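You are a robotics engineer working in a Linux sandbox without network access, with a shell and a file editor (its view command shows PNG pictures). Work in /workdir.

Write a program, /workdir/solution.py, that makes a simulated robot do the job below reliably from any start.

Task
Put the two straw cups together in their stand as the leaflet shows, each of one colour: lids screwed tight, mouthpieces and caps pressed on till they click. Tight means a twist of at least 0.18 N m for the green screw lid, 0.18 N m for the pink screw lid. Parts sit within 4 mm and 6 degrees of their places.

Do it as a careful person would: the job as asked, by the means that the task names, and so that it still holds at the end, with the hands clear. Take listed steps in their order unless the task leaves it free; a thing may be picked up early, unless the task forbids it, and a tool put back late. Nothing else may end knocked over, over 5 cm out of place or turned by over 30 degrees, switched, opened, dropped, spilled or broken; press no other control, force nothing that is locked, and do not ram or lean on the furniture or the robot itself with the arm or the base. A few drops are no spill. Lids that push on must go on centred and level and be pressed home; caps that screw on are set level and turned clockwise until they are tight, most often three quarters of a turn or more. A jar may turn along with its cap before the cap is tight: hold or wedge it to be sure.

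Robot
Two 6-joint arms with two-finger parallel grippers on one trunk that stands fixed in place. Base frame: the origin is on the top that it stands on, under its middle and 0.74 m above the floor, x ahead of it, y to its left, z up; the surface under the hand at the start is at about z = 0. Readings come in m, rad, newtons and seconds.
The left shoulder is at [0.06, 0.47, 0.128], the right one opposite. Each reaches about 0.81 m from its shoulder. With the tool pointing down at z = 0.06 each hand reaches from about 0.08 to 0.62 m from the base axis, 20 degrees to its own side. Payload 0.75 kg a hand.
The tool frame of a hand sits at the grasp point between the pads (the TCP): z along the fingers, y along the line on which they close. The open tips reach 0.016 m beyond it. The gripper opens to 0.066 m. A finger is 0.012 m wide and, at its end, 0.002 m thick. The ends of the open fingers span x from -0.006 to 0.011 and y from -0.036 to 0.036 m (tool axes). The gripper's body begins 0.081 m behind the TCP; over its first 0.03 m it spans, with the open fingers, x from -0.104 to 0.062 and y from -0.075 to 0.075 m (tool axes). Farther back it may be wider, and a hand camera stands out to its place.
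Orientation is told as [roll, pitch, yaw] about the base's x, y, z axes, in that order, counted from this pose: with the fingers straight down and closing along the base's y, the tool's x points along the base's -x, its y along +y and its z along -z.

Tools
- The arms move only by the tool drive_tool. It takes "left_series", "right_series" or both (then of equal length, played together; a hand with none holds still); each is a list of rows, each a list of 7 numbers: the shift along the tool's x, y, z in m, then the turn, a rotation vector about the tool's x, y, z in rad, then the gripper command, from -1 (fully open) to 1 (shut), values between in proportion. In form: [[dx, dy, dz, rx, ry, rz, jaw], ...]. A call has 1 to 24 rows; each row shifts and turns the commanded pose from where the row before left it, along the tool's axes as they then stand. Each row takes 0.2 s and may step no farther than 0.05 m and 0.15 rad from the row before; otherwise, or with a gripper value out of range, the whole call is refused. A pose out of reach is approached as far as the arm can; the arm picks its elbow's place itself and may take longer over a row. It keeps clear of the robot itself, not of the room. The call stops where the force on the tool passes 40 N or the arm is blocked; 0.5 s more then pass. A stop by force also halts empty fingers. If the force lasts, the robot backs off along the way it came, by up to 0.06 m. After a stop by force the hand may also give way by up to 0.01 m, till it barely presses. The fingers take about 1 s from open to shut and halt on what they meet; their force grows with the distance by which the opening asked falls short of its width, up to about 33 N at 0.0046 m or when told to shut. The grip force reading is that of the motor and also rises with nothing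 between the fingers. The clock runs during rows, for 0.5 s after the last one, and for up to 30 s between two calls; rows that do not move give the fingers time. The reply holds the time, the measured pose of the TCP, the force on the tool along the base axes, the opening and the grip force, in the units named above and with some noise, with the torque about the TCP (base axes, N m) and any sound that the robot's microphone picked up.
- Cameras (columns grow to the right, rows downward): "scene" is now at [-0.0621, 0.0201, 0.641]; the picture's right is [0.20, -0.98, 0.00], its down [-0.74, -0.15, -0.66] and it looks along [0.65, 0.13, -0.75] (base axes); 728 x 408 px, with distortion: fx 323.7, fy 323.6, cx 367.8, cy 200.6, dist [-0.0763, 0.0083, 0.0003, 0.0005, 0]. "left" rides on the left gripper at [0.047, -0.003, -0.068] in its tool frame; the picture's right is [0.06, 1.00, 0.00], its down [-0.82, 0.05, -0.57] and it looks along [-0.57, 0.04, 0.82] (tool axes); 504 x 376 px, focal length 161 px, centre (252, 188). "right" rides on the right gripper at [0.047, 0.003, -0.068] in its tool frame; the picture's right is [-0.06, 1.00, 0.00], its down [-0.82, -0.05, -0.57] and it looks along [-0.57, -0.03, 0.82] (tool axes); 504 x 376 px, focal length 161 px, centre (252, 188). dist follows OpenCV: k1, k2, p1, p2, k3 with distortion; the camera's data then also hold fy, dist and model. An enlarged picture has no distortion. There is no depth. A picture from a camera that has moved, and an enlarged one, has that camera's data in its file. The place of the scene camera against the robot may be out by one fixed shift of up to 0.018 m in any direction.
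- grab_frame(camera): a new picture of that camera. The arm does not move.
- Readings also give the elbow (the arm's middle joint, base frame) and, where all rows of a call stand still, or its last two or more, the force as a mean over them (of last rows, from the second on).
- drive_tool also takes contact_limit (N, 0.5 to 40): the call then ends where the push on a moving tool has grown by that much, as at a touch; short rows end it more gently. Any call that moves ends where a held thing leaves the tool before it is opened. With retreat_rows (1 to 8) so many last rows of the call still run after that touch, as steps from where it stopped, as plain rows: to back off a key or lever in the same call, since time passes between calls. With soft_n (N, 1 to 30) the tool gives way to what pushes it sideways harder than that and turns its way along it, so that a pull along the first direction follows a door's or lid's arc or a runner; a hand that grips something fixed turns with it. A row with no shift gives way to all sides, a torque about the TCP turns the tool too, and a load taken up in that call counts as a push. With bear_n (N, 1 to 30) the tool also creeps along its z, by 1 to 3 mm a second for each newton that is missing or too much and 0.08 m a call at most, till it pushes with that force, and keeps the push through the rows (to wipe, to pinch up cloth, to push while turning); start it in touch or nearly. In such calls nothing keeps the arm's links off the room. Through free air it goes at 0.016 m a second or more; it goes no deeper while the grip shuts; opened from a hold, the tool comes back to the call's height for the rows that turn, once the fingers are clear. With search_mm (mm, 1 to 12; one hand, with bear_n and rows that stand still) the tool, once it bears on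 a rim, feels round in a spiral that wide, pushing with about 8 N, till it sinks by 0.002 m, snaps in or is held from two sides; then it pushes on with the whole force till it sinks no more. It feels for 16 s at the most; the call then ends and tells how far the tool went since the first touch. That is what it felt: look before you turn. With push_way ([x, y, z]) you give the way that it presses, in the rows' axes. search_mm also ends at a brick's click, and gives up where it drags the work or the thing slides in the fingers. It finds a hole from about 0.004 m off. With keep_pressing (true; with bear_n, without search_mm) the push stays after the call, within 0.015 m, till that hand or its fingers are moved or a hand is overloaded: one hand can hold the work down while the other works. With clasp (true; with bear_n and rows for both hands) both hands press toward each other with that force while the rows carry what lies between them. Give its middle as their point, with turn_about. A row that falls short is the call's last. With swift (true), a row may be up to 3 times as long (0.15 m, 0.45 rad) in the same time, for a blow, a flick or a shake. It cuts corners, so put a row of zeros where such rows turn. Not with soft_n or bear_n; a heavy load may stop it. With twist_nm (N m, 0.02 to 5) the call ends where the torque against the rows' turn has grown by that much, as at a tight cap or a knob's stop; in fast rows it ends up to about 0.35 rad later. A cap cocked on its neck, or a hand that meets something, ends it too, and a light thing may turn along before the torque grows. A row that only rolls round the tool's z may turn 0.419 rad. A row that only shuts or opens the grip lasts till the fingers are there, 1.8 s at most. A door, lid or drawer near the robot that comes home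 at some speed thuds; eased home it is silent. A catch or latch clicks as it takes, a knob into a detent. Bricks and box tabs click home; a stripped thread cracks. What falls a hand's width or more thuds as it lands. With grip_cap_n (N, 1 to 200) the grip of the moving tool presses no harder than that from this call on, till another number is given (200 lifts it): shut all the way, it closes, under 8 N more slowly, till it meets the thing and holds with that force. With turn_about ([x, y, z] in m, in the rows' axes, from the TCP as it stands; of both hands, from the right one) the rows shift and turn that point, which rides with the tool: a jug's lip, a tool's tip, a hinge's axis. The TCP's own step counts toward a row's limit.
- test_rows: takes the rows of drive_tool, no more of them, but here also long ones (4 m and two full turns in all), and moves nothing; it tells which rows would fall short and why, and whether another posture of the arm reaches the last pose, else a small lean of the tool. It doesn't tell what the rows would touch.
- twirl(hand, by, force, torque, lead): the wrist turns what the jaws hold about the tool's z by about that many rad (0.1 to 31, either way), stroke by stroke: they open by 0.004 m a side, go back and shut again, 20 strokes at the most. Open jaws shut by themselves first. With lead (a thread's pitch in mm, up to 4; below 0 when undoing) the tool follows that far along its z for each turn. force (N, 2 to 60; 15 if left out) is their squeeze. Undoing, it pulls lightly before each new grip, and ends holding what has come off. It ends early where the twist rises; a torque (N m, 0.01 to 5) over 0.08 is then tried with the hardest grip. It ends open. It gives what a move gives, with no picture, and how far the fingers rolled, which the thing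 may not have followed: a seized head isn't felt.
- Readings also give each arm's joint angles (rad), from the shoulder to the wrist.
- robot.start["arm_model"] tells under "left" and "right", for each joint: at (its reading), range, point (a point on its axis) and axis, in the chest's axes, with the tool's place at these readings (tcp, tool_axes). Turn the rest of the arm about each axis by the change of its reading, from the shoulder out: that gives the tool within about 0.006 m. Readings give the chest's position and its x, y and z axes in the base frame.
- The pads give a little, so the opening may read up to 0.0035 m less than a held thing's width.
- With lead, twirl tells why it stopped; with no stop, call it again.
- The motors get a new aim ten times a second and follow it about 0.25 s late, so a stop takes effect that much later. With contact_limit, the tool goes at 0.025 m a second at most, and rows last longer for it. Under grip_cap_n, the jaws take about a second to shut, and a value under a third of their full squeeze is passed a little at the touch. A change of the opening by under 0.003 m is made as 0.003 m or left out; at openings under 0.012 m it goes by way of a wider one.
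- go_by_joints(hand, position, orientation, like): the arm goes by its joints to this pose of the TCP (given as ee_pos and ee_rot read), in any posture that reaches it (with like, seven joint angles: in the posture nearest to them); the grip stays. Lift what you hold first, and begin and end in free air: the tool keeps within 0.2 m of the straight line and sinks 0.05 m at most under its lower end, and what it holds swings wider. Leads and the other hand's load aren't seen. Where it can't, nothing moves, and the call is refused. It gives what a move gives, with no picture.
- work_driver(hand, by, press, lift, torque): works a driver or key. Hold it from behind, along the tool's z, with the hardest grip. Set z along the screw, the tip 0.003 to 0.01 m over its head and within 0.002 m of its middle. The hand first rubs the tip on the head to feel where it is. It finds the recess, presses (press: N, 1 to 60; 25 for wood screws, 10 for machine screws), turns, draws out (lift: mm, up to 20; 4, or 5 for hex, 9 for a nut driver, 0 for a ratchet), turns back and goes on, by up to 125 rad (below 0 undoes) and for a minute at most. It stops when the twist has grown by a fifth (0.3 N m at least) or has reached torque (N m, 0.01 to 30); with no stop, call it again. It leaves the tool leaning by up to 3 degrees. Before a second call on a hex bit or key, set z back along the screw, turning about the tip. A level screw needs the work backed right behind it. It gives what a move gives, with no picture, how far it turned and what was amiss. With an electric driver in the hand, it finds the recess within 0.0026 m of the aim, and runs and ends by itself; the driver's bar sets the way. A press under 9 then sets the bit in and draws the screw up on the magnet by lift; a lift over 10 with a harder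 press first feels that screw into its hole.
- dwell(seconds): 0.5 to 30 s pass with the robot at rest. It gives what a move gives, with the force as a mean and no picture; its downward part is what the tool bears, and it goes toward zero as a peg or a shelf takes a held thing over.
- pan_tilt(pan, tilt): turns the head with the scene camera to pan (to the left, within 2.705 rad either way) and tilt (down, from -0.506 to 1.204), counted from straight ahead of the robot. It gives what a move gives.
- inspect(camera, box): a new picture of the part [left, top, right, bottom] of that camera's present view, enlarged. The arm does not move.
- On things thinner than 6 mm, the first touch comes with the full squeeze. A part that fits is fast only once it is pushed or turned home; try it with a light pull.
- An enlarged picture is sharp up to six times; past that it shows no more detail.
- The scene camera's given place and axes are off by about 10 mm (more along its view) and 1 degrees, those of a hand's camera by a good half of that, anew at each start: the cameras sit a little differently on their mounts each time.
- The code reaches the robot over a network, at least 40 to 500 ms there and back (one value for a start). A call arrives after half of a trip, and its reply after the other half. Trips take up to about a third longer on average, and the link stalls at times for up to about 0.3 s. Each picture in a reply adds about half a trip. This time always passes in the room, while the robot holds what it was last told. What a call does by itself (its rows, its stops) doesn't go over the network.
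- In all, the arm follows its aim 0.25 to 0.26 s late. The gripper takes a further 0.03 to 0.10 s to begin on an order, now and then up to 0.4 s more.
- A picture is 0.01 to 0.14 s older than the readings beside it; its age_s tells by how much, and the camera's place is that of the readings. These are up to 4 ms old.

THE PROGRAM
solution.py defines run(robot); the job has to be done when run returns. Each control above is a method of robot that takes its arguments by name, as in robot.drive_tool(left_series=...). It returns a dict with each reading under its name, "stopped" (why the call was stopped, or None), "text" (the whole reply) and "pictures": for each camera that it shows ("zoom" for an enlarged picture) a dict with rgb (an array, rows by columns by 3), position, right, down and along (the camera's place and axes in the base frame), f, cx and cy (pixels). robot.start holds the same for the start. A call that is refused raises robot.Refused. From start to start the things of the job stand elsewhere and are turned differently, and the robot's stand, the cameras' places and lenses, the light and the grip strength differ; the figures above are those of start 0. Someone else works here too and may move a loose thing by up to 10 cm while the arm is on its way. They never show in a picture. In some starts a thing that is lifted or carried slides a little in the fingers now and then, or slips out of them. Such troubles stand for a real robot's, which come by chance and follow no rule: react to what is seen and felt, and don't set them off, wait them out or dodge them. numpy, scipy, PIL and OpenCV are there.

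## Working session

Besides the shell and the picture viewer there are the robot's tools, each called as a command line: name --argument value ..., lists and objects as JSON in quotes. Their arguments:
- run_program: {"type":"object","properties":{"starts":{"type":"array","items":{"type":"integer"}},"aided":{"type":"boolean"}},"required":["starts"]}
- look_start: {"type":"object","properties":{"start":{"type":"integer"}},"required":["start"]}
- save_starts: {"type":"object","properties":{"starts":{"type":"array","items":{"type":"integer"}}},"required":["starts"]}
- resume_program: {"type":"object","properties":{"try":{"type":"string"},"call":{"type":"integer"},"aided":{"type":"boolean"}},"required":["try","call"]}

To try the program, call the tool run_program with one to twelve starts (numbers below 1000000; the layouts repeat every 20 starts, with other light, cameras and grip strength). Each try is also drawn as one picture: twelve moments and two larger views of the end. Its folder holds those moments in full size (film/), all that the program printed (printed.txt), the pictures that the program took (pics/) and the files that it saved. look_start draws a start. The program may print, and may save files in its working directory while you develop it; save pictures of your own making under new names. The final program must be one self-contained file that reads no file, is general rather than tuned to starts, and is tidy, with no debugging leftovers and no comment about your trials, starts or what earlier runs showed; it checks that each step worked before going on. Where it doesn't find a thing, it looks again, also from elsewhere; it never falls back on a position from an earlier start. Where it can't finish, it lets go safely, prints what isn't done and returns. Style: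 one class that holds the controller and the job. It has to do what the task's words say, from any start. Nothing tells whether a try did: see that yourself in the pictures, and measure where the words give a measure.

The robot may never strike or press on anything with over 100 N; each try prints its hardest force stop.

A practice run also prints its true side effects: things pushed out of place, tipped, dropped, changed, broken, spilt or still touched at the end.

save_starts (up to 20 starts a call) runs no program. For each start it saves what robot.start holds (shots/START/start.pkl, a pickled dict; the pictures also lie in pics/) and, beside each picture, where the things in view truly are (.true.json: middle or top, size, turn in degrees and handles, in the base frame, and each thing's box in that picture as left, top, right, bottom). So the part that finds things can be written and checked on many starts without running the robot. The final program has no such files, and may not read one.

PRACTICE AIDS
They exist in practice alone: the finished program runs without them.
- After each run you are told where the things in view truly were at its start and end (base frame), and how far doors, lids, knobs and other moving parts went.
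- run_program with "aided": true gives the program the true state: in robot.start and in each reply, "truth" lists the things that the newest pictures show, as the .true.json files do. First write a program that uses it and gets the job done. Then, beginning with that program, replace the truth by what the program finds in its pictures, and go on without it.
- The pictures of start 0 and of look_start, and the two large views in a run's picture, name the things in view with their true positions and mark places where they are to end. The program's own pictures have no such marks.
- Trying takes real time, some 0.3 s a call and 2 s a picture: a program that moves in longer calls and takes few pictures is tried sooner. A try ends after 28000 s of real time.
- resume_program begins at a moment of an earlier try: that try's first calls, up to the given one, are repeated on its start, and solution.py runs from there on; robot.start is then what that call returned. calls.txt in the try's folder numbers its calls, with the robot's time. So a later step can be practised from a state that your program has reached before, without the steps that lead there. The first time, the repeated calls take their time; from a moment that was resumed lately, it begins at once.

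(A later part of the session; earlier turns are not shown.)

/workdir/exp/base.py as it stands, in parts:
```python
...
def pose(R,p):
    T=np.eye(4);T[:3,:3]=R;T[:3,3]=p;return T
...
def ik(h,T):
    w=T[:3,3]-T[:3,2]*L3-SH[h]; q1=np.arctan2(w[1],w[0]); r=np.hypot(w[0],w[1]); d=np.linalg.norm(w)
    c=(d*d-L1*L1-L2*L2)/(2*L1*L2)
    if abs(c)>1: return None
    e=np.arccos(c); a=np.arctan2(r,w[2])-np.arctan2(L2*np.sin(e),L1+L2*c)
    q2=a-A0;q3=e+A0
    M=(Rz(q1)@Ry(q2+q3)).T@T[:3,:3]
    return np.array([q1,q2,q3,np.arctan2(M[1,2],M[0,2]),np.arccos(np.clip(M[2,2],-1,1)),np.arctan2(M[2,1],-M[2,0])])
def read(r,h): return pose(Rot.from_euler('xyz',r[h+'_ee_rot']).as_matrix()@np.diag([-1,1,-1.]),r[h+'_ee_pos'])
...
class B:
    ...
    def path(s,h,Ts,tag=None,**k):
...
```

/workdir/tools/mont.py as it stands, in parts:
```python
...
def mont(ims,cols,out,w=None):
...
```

run_program --starts '[2,5,9]' --aided true

```text
start 2: the program crashed; ended at 12 s after 24 calls; force stops 0; side effects: none; picture: runs/004_start2/film.png
truly, at the start (base frame, m): green cup middle [0.102, 0.156, 0.028], turned -104.0 degrees; green handle ring middle [0.445, 0.428, 0.016], turned 113.0 degrees; green valve straw middle [0.232, 0.294, 0.027], turned -158.0 degrees; pink cup middle [0.413, -0.018, 0.055], turned -100.0 degrees; pink handle ring middle [0.388, -0.235, 0.039], turned -90.0 degrees; pink valve straw middle [0.419, -0.101, 0.027], turned 40.0 degrees; green screw lid middle [0.053, 0.219, 0.014], turned -81.0 degrees; green mouthpiece middle [0.233, 0.032, 0.017], turned 14.0 degrees; green dust cap middle [0.183, 0.171, 0.031], turned -114.0 degrees; pink screw lid middle [0.225, -0.24, 0.023], turned -90.0 degrees; pink mouthpiece middle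 [0.272, 0.227, 0.017], turned -11.0 degrees; pink dust cap middle [0.132, -0.076, 0.022], turned 9.0 degrees; white cup stand middle [0.31, 0.05, 0.024], turned -90.0 degrees; straw cup board middle [0.31, 0.05, 0.044], turned -90.0 degrees; straw cup leaflet middle [0.592, 0.063, 0.133], turned -89.0 degrees
truly, at the end (base frame, m): green cup middle [0.102, 0.156, 0.028], turned -104.0 degrees; green handle ring middle [0.445, 0.428, 0.016], turned 113.0 degrees; green valve straw middle [0.232, 0.294, 0.027], turned -158.0 degrees; pink cup middle [0.413, -0.018, 0.055], turned -100.0 degrees; pink handle ring middle [0.388, -0.235, 0.039], turned -90.0 degrees; pink valve straw middle [0.419, -0.101, 0.027], turned 40.0 degrees; green screw lid middle [0.053, 0.219, 0.014], turned -81.0 degrees; green mouthpiece middle [0.233, 0.032, 0.017], turned 14.0 degrees; green dust cap middle [0.183, 0.171, 0.031], turned -114.0 degrees; pink screw lid middle [0.225, -0.24, 0.023], turned -90.0 degrees; pink mouthpiece middle [0.272, 0.227, 0.017], turned -11.0 degrees; pink dust cap middle [0.132, -0.076, 0.022], turned 9.0 degrees; yellow t-shirt middle [0.286, 0.668, 0.032], its own corners (two of the hem, then the upper outer ends) [[0.29, 0.589, 0.001], [0.282, 0.661, 0.001], [0.384, 0.717, 0.001], [0.209, 0.613, 0.001]], the middle of its top edge [0.309, 0.752, 0.005], 21% lying open
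Traceback (most recent call last):
  File "solution.py", line 74, in run
    c=np.array(truth['white cup stand']['centre'])
               ~~~~~^^^^^^^^^^^^^^^^^^^
KeyError: 'white cup stand'

start 5: the program crashed; ended at 15 s after 24 calls; force stops 0; side effects: none; picture: runs/004_start5/film.png
truly, at the start (base frame, m): green cup middle [0.256, 0.002, 0.055], turned 38.0 degrees; green handle ring middle [0.459, 0.324, 0.028], turned 4.0 degrees; green valve straw middle [0.195, 0.217, 0.057], turned 178.0 degrees; pink cup middle [0.479, 0.003, 0.055], turned -170.0 degrees; pink handle ring middle [0.438, -0.185, 0.039], turned -90.0 degrees; pink valve straw middle [0.215, 0.114, 0.057], turned -175.0 degrees; green screw lid middle [0.09, 0.262, 0.014], turned 139.0 degrees; green mouthpiece middle [0.461, 0.164, 0.017], turned 122.0 degrees; green dust cap middle [0.302, 0.329, 0.031], turned 26.0 degrees; pink screw lid middle [0.275, -0.19, 0.023], turned -90.0 degrees; pink mouthpiece middle [0.179, -0.064, 0.008], turned -88.0 degrees; pink dust cap middle [0.325, -0.118, 0.031], turned -76.0 degrees; white cup stand middle [0.36, 0.1, 0.024], turned -90.0 degrees; straw cup board middle [0.36, 0.1, 0.044], turned -90.0 degrees; straw cup leaflet middle [0.637, 0.11, 0.133], turned -92.0 degrees
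truly, at the end (base frame, m): green cup middle [0.256, 0.002, 0.055], turned 38.0 degrees; green handle ring middle [0.459, 0.324, 0.028], turned 4.0 degrees; green valve straw middle [0.195, 0.217, 0.057], turned 178.0 degrees; pink cup middle [0.479, 0.003, 0.055], turned -170.0 degrees; pink handle ring middle [0.438, -0.185, 0.039], turned -90.0 degrees; pink valve straw middle [0.215, 0.114, 0.057], turned -175.0 degrees; green screw lid middle [0.09, 0.262, 0.014], turned 139.0 degrees; green mouthpiece middle [0.461, 0.164, 0.017], turned 122.0 degrees; green dust cap middle [0.302, 0.329, 0.031], turned 26.0 degrees; pink screw lid middle [0.275, -0.19, 0.023], turned -90.0 degrees; pink mouthpiece middle [0.179, -0.064, 0.008], turned -88.0 degrees; pink dust cap middle [0.325, -0.118, 0.031], turned -76.0 degrees; yellow t-shirt middle [0.336, 0.718, 0.032], its own corners (two of the hem, then the upper outer ends) [[0.34, 0.639, 0.001], [0.332, 0.711, 0.001], [0.434, 0.767, 0.001], [0.259, 0.663, 0.001]], the middle of its top edge [0.359, 0.802, 0.005], 21% lying open
Traceback (most recent call last):
  File "solution.py", line 74, in run
    c=np.array(truth['white cup stand']['centre'])
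               ~~~~~^^^^^^^^^^^^^^^^^^^
KeyError: 'white cup stand'

start 9: the program crashed; ended at 20 s after 24 calls; force stops 0; side effects: none; picture: runs/004_start9/film.png
truly, at the start (base frame, m): green cup middle [0.267, 0.104, 0.055], turned 98.0 degrees; green handle ring middle [0.546, 0.335, 0.018], turned -38.0 degrees; green valve straw middle [0.465, -0.099, 0.027], turned 139.0 degrees; pink cup middle [0.143, -0.047, 0.028], turned -93.0 degrees; pink handle ring middle [0.438, -0.285, 0.039], turned -90.0 degrees; pink valve straw middle [0.338, -0.177, 0.027], turned -159.0 degrees; green screw lid middle [0.25, 0.248, 0.023], turned -68.0 degrees; green mouthpiece middle [0.201, -0.197, 0.008], turned 136.0 degrees; green dust cap middle [0.348, 0.183, 0.031], turned -108.0 degrees; pink screw lid middle [0.275, -0.29, 0.023], turned -90.0 degrees; pink mouthpiece middle [0.525, -0.18, 0.008], turned -147.0 degrees; pink dust cap middle [0.263, -0.388, 0.022], turned -179.0 degrees; white cup stand middle [0.36, 0.0, 0.024], turned -90.0 degrees; straw cup board middle [0.36, 0.0, 0.044], turned -90.0 degrees; straw cup leaflet middle [0.635, 0.0, 0.133], turned -90.0 degrees
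truly, at the end (base frame, m): green cup middle [0.267, 0.104, 0.055], turned 98.0 degrees; green handle ring middle [0.546, 0.335, 0.018], turned -38.0 degrees; green valve straw middle [0.465, -0.099, 0.027], turned 139.0 degrees; pink cup middle [0.143, -0.047, 0.028], turned -93.0 degrees; pink handle ring middle [0.438, -0.285, 0.039], turned -90.0 degrees; pink valve straw middle [0.338, -0.177, 0.027], turned -159.0 degrees; green screw lid middle [0.25, 0.248, 0.023], turned -68.0 degrees; green mouthpiece middle [0.201, -0.197, 0.008], turned 136.0 degrees; green dust cap middle [0.348, 0.183, 0.031], turned -108.0 degrees; pink screw lid middle [0.275, -0.29, 0.023], turned -90.0 degrees; pink mouthpiece middle [0.525, -0.18, 0.008], turned -147.0 degrees; pink dust cap middle [0.263, -0.388, 0.022], turned -179.0 degrees; yellow t-shirt middle [0.336, 0.618, 0.032], its own corners (two of the hem, then the upper outer ends) [[0.34, 0.539, 0.001], [0.332, 0.611, 0.001], [0.434, 0.667, 0.001], [0.259, 0.563, 0.001]], the middle of its top edge [0.359, 0.702, 0.005], 21% lying open
Traceback (most recent call last):
  File "solution.py", line 74, in run
    c=np.array(truth['white cup stand']['centre'])
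               ~~~~~^^^^^^^^^^^^^^^^^^^
KeyError: 'white cup stand'
```

```bash
cd /workdir; ls -la --time-style=full-iso runs/*/log.pkl; du -sh runs/*
```

```text
-rw-r--r-- 1 agent agent 7787531 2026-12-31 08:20:00.839059808 +0000 runs/004_start2/log.pkl
-rw-r--r-- 1 agent agent 5595434 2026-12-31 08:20:02.447059866 +0000 runs/004_start5/log.pkl
-rw-r--r-- 1 agent agent 5553593 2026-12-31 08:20:05.255849855 +0000 runs/004_start9/log.pkl
11M	runs/002_start0
7.5M	runs/003_start0
20M	runs/004_start2
16M	runs/004_start5
16M	runs/004_start9
```

```bash
cd /workdir; rm -rf runs/004*; sed -i "s/c=np.array(truth\['white cup stand'\]\['centre'\])/c=np.array(truth['pink screw lid']['centre'])+[.085,.29,0]/" solution.py; cp solution.py exp/collect.py
```

```text
(no output)
```

run_program --starts '[2,5,9,12]' --aided true

```text
start 2: the program ran to its end; ended at 191 s after 224 calls; force stops 0; side effects: none; picture: runs/005_start2/film.png
truly, at the start (base frame, m): green cup middle [0.102, 0.156, 0.028], turned -104.0 degrees; green handle ring middle [0.445, 0.428, 0.016], turned 113.0 degrees; green valve straw middle [0.232, 0.294, 0.027], turned -158.0 degrees; pink cup middle [0.413, -0.018, 0.055], turned -100.0 degrees; pink handle ring middle [0.388, -0.235, 0.039], turned -90.0 degrees; pink valve straw middle [0.419, -0.101, 0.027], turned 40.0 degrees; green screw lid middle [0.053, 0.219, 0.014], turned -81.0 degrees; green mouthpiece middle [0.233, 0.032, 0.017], turned 14.0 degrees; green dust cap middle [0.183, 0.171, 0.031], turned -114.0 degrees; pink screw lid middle [0.225, -0.24, 0.023], turned -90.0 degrees; pink mouthpiece middle [0.272, 0.227, 0.017], turned -11.0 degrees; pink dust cap middle [0.132, -0.076, 0.022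], turned 9.0 degrees; white cup stand middle [0.31, 0.05, 0.024], turned -90.0 degrees; straw cup board middle [0.31, 0.05, 0.044], turned -90.0 degrees; straw cup leaflet middle [0.592, 0.063, 0.133], turned -89.0 degrees
truly, at the end (base frame, m): green cup middle [0.102, 0.156, 0.028], turned -104.0 degrees; green handle ring middle [0.445, 0.428, 0.016], turned 113.0 degrees; green valve straw middle [0.232, 0.294, 0.027], turned -158.0 degrees; pink cup middle [0.413, -0.018, 0.055], turned -100.0 degrees; pink handle ring middle [0.388, -0.235, 0.039], turned -90.0 degrees; pink valve straw middle [0.419, -0.101, 0.027], turned 40.0 degrees; green screw lid middle [0.053, 0.219, 0.014], turned -81.0 degrees; green mouthpiece middle [0.233, 0.032, 0.017], turned 14.0 degrees; green dust cap middle [0.183, 0.171, 0.031], turned -114.0 degrees; pink screw lid middle [0.225, -0.24, 0.023], turned -90.0 degrees; pink mouthpiece middle [0.272, 0.227, 0.017], turned -11.0 degrees; pink dust cap middle [0.132, -0.076, 0.022], turned 9.0 degrees; yellow t-shirt middle [0.286, 0.668, 0.032], its own corners (two of the hem, then the upper outer ends) [[0.29, 0.589, 0.001], [0.282, 0.661, 0.001], [0.384, 0.717, 0.001], [0.209, 0.613, 0.001]], the middle of its top edge [0.309, 0.752, 0.005], 21% lying open

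start 5: the program ran to its end; ended at 222 s after 225 calls; force stops 0; side effects: none; picture: runs/005_start5/film.png
truly, at the start (base frame, m): green cup middle [0.256, 0.002, 0.055], turned 38.0 degrees; green handle ring middle [0.459, 0.324, 0.028], turned 4.0 degrees; green valve straw middle [0.195, 0.217, 0.057], turned 178.0 degrees; pink cup middle [0.479, 0.003, 0.055], turned -170.0 degrees; pink handle ring middle [0.438, -0.185, 0.039], turned -90.0 degrees; pink valve straw middle [0.215, 0.114, 0.057], turned -175.0 degrees; green screw lid middle [0.09, 0.262, 0.014], turned 139.0 degrees; green mouthpiece middle [0.461, 0.164, 0.017], turned 122.0 degrees; green dust cap middle [0.302, 0.329, 0.031], turned 26.0 degrees; pink screw lid middle [0.275, -0.19, 0.023], turned -90.0 degrees; pink mouthpiece middle [0.179, -0.064, 0.008], turned -88.0 degrees; pink dust cap middle [0.325, -0.118, 0.031], turned -76.0 degrees; white cup stand middle [0.36, 0.1, 0.024], turned -90.0 degrees; straw cup board middle [0.36, 0.1, 0.044], turned -90.0 degrees; straw cup leaflet middle [0.637, 0.11, 0.133], turned -92.0 degrees
truly, at the end (base frame, m): green cup middle [0.256, 0.002, 0.055], turned 38.0 degrees; green handle ring middle [0.459, 0.324, 0.028], turned 4.0 degrees; green valve straw middle [0.195, 0.217, 0.057], turned 178.0 degrees; pink cup middle [0.479, 0.003, 0.055], turned -170.0 degrees; pink handle ring middle [0.438, -0.185, 0.039], turned -90.0 degrees; pink valve straw middle [0.215, 0.114, 0.057], turned -175.0 degrees; green screw lid middle [0.09, 0.262, 0.014], turned 139.0 degrees; green mouthpiece middle [0.461, 0.164, 0.017], turned 122.0 degrees; green dust cap middle [0.302, 0.329, 0.031], turned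 26.0 degrees; pink screw lid middle [0.275, -0.19, 0.023], turned -90.0 degrees; pink mouthpiece middle [0.179, -0.064, 0.008], turned -88.0 degrees; pink dust cap middle [0.325, -0.118, 0.031], turned -76.0 degrees; yellow t-shirt middle [0.336, 0.718, 0.032], its own corners (two of the hem, then the upper outer ends) [[0.34, 0.639, 0.001], [0.332, 0.711, 0.001], [0.434, 0.767, 0.001], [0.259, 0.663, 0.001]], the middle of its top edge [0.359, 0.802, 0.005], 21% lying open

start 9: the program ran to its end; ended at 256 s after 223 calls; force stops 0; side effects: none; picture: runs/005_start9/film.png
truly, at the start (base frame, m): green cup middle [0.267, 0.104, 0.055], turned 98.0 degrees; green handle ring middle [0.546, 0.335, 0.018], turned -38.0 degrees; green valve straw middle [0.465, -0.099, 0.027], turned 139.0 degrees; pink cup middle [0.143, -0.047, 0.028], turned -93.0 degrees; pink handle ring middle [0.438, -0.285, 0.039], turned -90.0 degrees; pink valve straw middle [0.338, -0.177, 0.027], turned -159.0 degrees; green screw lid middle [0.25, 0.248, 0.023], turned -68.0 degrees; green mouthpiece middle [0.201, -0.197, 0.008], turned 136.0 degrees; green dust cap middle [0.348, 0.183, 0.031], turned -108.0 degrees; pink screw lid middle [0.275, -0.29, 0.023], turned -90.0 degrees; pink mouthpiece middle [0.525, -0.18, 0.008], turned -147.0 degrees; pink dust cap middle [0.263, -0.388, 0.022], turned -179.0 degrees; white cup stand middle [0.36, 0.0, 0.024], turned -90.0 degrees; straw cup board middle [0.36, 0.0, 0.044], turned -90.0 degrees; straw cup leaflet middle [0.635, 0.0, 0.133], turned -90.0 degrees
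truly, at the end (base frame, m): green cup middle [0.267, 0.104, 0.055], turned 98.0 degrees; green handle ring middle [0.546, 0.335, 0.018], turned -38.0 degrees; green valve straw middle [0.465, -0.099, 0.027], turned 139.0 degrees; pink cup middle [0.143, -0.047, 0.028], turned -93.0 degrees; pink handle ring middle [0.438, -0.285, 0.039], turned -90.0 degrees; pink valve straw middle [0.338, -0.177, 0.027], turned -159.0 degrees; green screw lid middle [0.25, 0.248, 0.023], turned -68.0 degrees; green mouthpiece middle [0.201, -0.197, 0.008], turned 136.0 degrees; green dust cap middle [0.348, 0.183, 0.031], turned -108.0 degrees; pink screw lid middle [0.275, -0.29, 0.023], turned -90.0 degrees; pink mouthpiece middle [0.525, -0.18, 0.008], turned -147.0 degrees; pink dust cap middle [0.263, -0.388, 0.022], turned -179.0 degrees; yellow t-shirt middle [0.336, 0.618, 0.032], its own corners (two of the hem, then the upper outer ends) [[0.34, 0.539, 0.001], [0.332, 0.611, 0.001], [0.434, 0.667, 0.001], [0.259, 0.563, 0.001]], the middle of its top edge [0.359, 0.702, 0.005], 21% lying open

start 12: the program ran to its end; ended at 197 s after 225 calls; force stops 0; side effects: none; picture: runs/005_start12/film.png
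truly, at the start (base frame, m): green cup middle [0.351, 0.23, 0.055], turned 63.0 degrees; green handle ring middle [0.495, 0.425, 0.016], turned -6.0 degrees; green valve straw middle [0.196, 0.304, 0.057], turned 53.0 degrees; pink cup middle [0.464, 0.094, 0.055], turned 93.0 degrees; pink handle ring middle [0.438, -0.235, 0.039], turned -90.0 degrees; pink valve straw middle [0.37, -0.116, 0.027], turned 29.0 degrees; green screw lid middle [0.306, 0.329, 0.023], turned -45.0 degrees; green mouthpiece middle [0.188, 0.119, 0.008], turned 10.0 degrees; green dust cap middle [0.263, 0.062, 0.031], turned 13.0 degrees; pink screw lid middle [0.275, -0.24, 0.023], turned -90.0 degrees; pink mouthpiece middle [0.185, 0.193, 0.008], turned -28.0 degrees; pink dust cap middle [0.523, -0.244, 0.022], turned -12.0 degrees; white cup stand middle [0.36, 0.05, 0.024], turned -90.0 degrees; straw cup board middle [0.36, 0.05, 0.044], turned -90.0 degrees; straw cup leaflet middle [0.641, 0.063, 0.133], turned -91.0 degrees
truly, at the end (base frame, m): green cup middle [0.351, 0.23, 0.055], turned 63.0 degrees; green handle ring middle [0.495, 0.425, 0.016], turned -6.0 degrees; green valve straw middle [0.196, 0.304, 0.057], turned 53.0 degrees; pink cup middle [0.464, 0.094, 0.055], turned 93.0 degrees; pink handle ring middle [0.438, -0.235, 0.039], turned -90.0 degrees; pink valve straw middle [0.37, -0.116, 0.027], turned 29.0 degrees; green screw lid middle [0.306, 0.329, 0.023], turned -45.0 degrees; green mouthpiece middle [0.188, 0.119, 0.008], turned 10.0 degrees; green dust cap middle [0.263, 0.062, 0.031], turned 13.0 degrees; pink screw lid middle [0.275, -0.24, 0.023], turned -90.0 degrees; pink mouthpiece middle [0.185, 0.193, 0.008], turned -28.0 degrees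; pink dust cap middle [0.523, -0.244, 0.022], turned -12.0 degrees; yellow t-shirt middle [0.335, 0.668, 0.032], its own corners (two of the hem, then the upper outer ends) [[0.34, 0.589, 0.001], [0.332, 0.661, 0.001], [0.434, 0.717, 0.001], [0.259, 0.613, 0.001]], the middle of its top edge [0.358, 0.752, 0.005], 21% lying open
```

```bash
cd /workdir; ls -la --time-style=full-iso runs/*/log.pkl; cat runs/005*/printed.txt | head
```

```text
-rw-r--r-- 1 agent agent 43906243 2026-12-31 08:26:56.703075007 +0000 runs/005_start12/log.pkl
-rw-r--r-- 1 agent agent 48910489 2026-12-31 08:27:08.187075427 +0000 runs/005_start2/log.pkl
-rw-r--r-- 1 agent agent 39329012 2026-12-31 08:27:16.099075716 +0000 runs/005_start5/log.pkl
-rw-r--r-- 1 agent agent 41543223 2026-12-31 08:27:31.655076285 +0000 runs/005_start9/log.pkl
```

```bash
cd /workdir; cat > tools/lg.py <<'E'
import pickle,cv2,numpy as np,glob
def load(run):
    L=pickle.load(open(glob.glob(f'/workdir/runs/{run}/log.pkl')[0],'rb'))
    return L
def pic(e):
    p=dict(list(e['pics'].values())[0]); p['rgb']=cv2.imdecode(p['rgb'],1); return p
E
cd tools; python3 -c "
from lg import *;from mont import mont
L=load('005_start9')
g=[pic(e)['rgb'][:,120:608,::-1] for e in L if e['tag']==('grip','left')]
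mont(g[:12],4,'../pics/a.png')
g=[pic(e)['rgb'][...,::-1] for e in L if e['tag'] in(('fing','left'),('fingz','left'))]
mont(g[0:6:2]+g[1:6:2],3,'../pics/b.png')
"
```

```text
(no output)
```

View /workdir/pics/a.png

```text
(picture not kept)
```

View /workdir/pics/b.png

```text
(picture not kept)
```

```bash
cd /workdir; python3 -c "
import pickle,numpy as np,cv2
from tools.mont import mont
ims=[]
for i in range(20):
  s=pickle.load(open(f'shots/{i}/start.pkl','rb'))
  for c in('scene','left'):
    im=cv2.GaussianBlur(s['pictures'][c]['rgb'].astype(np.float32),(0,0),.7)+8
    a=np.log(im[...,0]/im[...,1]);b=np.log(im[...,2]/im[...,1])
    H=np.zeros((200,240,3));N=np.zeros((200,240))
    u=np.clip((a+1.4)*100,0,239).astype(int);v=np.clip((0.6-b)*100,0,199).astype(int)
    np.add.at(H,(v,u),im);np.add.at(N,(v,u),1)
    H=H/np.maximum(H.max(2,keepdims=True),1)*np.clip(np.log1p(N)/4,0,1)[...,None]*255
    H[60,::3]=120;H[::3,140]=120;H[0]=255;H[:,0]=255
    ims.append(H[...,::-1].astype(np.uint8))
  print(i,[(round(s['pictures'][c]['f'],1),s['pictures'][c]['cx'],s['pictures'][c]['cy'],'dist' in s['pictures'][c]) for c in('scene','left','right')],s['pictures']['scene']['position'],s['chest position'],s['arm_model']['left']['point'][1]) if i<6 else 0
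mont(ims,8,'pics/a.png')
import sys; sys.path.insert(0,'exp')
from base import *
for i in range(8):
  s=pickle.load(open(f'shots/{i}/start.pkl','rb'))
  for h in('left',):
    p=s['pictures'][h];T=read(s,h);C=pose(np.c_[p['right'],p['down'],p['along']],p['position']);M=np.linalg.inv(T)@C
    print(M[:3,3].round(4),M[:3,2].round(3),M[:3,0].round(3), (ik(h,T)*[-1,1,1,-1,1,-1]-np.delete(s[h+'_joint angles'],2)).round(4))
"
```

```text
0 [(323.7, 367.8, 200.6, True), (161.3, 252.0, 188.0, False), (161.3, 252.0, 188.0, False)] [-0.0621  0.0201  0.641 ] [-0.0002, -0.0, 0.128] [0.06, 0.47, 0.0]
1 [(304.5, 367.8, 200.6, True), (161.3, 252.0, 188.0, False), (161.3, 252.0, 188.0, False)] [-0.0768 -0.0083  0.6232] [0.0001, 0.0001, 0.128] [0.06, 0.47, 0.0]
2 [(372.6, 367.8, 200.6, True), (161.3, 252.0, 188.0, False), (161.3, 252.0, 188.0, False)] [-0.0764  0.0096  0.6237] [-0.0002, -0.0, 0.128] [0.06, 0.47, 0.0]
3 [(346.7, 367.8, 200.6, True), (161.3, 252.0, 188.0, False), (161.3, 252.0, 188.0, False)] [-0.0762  0.004   0.6235] [0.0, -0.0001, 0.1281] [0.06, 0.47, 0.0]
4 [(361.4, 367.8, 200.6, True), (161.3, 252.0, 188.0, False), (161.3, 252.0, 188.0, False)] [-0.0779  0.0209  0.6242] [0.0, -0.0001, 0.128] [0.06, 0.47, 0.0]
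5 [(346.0, 367.8, 200.6, True), (161.3, 252.0, 188.0, False), (161.3, 252.0, 188.0, False)] [-0.0771  0.0035  0.6227] [0.0001, 0.0001, 0.1279] [0.06, 0.47, 0.0]
[ 0.0469 -0.0022 -0.0679] [-0.574  0.034  0.818] [0.061 0.998 0.001] [-0.0006 -0.001   0.0003 -0.0004 -0.0005 -0.0007]
[ 0.0476 -0.0033 -0.0682] [-0.572  0.036  0.819] [ 0.061  0.998 -0.002] [-0.0014 -0.0005  0.0008  0.0002 -0.0029 -0.0004]
[ 0.0469 -0.0024 -0.0681] [-0.574  0.032  0.818] [0.058 0.998 0.002] [-0.0003  0.0002  0.0003 -0.0006 -0.001   0.0006]
[ 0.0465 -0.0029 -0.0682] [-0.573  0.034  0.819] [0.06  0.998 0.   ] [ 0.      0.001   0.0005 -0.0011 -0.001   0.0002]
[ 0.0467 -0.0032 -0.068 ] [-0.577  0.034  0.816] [0.061 0.998 0.001] [-0.0008 -0.0002 -0.0013 -0.0004  0.001   0.0001]
[ 0.0473 -0.0023 -0.0682] [-0.574  0.034  0.818] [ 0.058  0.998 -0.001] [ 0.0003  0.0003  0.0002 -0.0004 -0.0006  0.0011]
[ 0.0478 -0.0028 -0.068 ] [-0.575  0.034  0.817] [0.06  0.998 0.001] [ 0.0002  0.001  -0.0007 -0.0008  0.0003 -0.001 ]
[ 0.0477 -0.0027 -0.0681] [-0.576  0.033  0.817] [0.059 0.998 0.001] [ 0.0001  0.0042 -0.0064 -0.0009  0.0042  0.0004]
```

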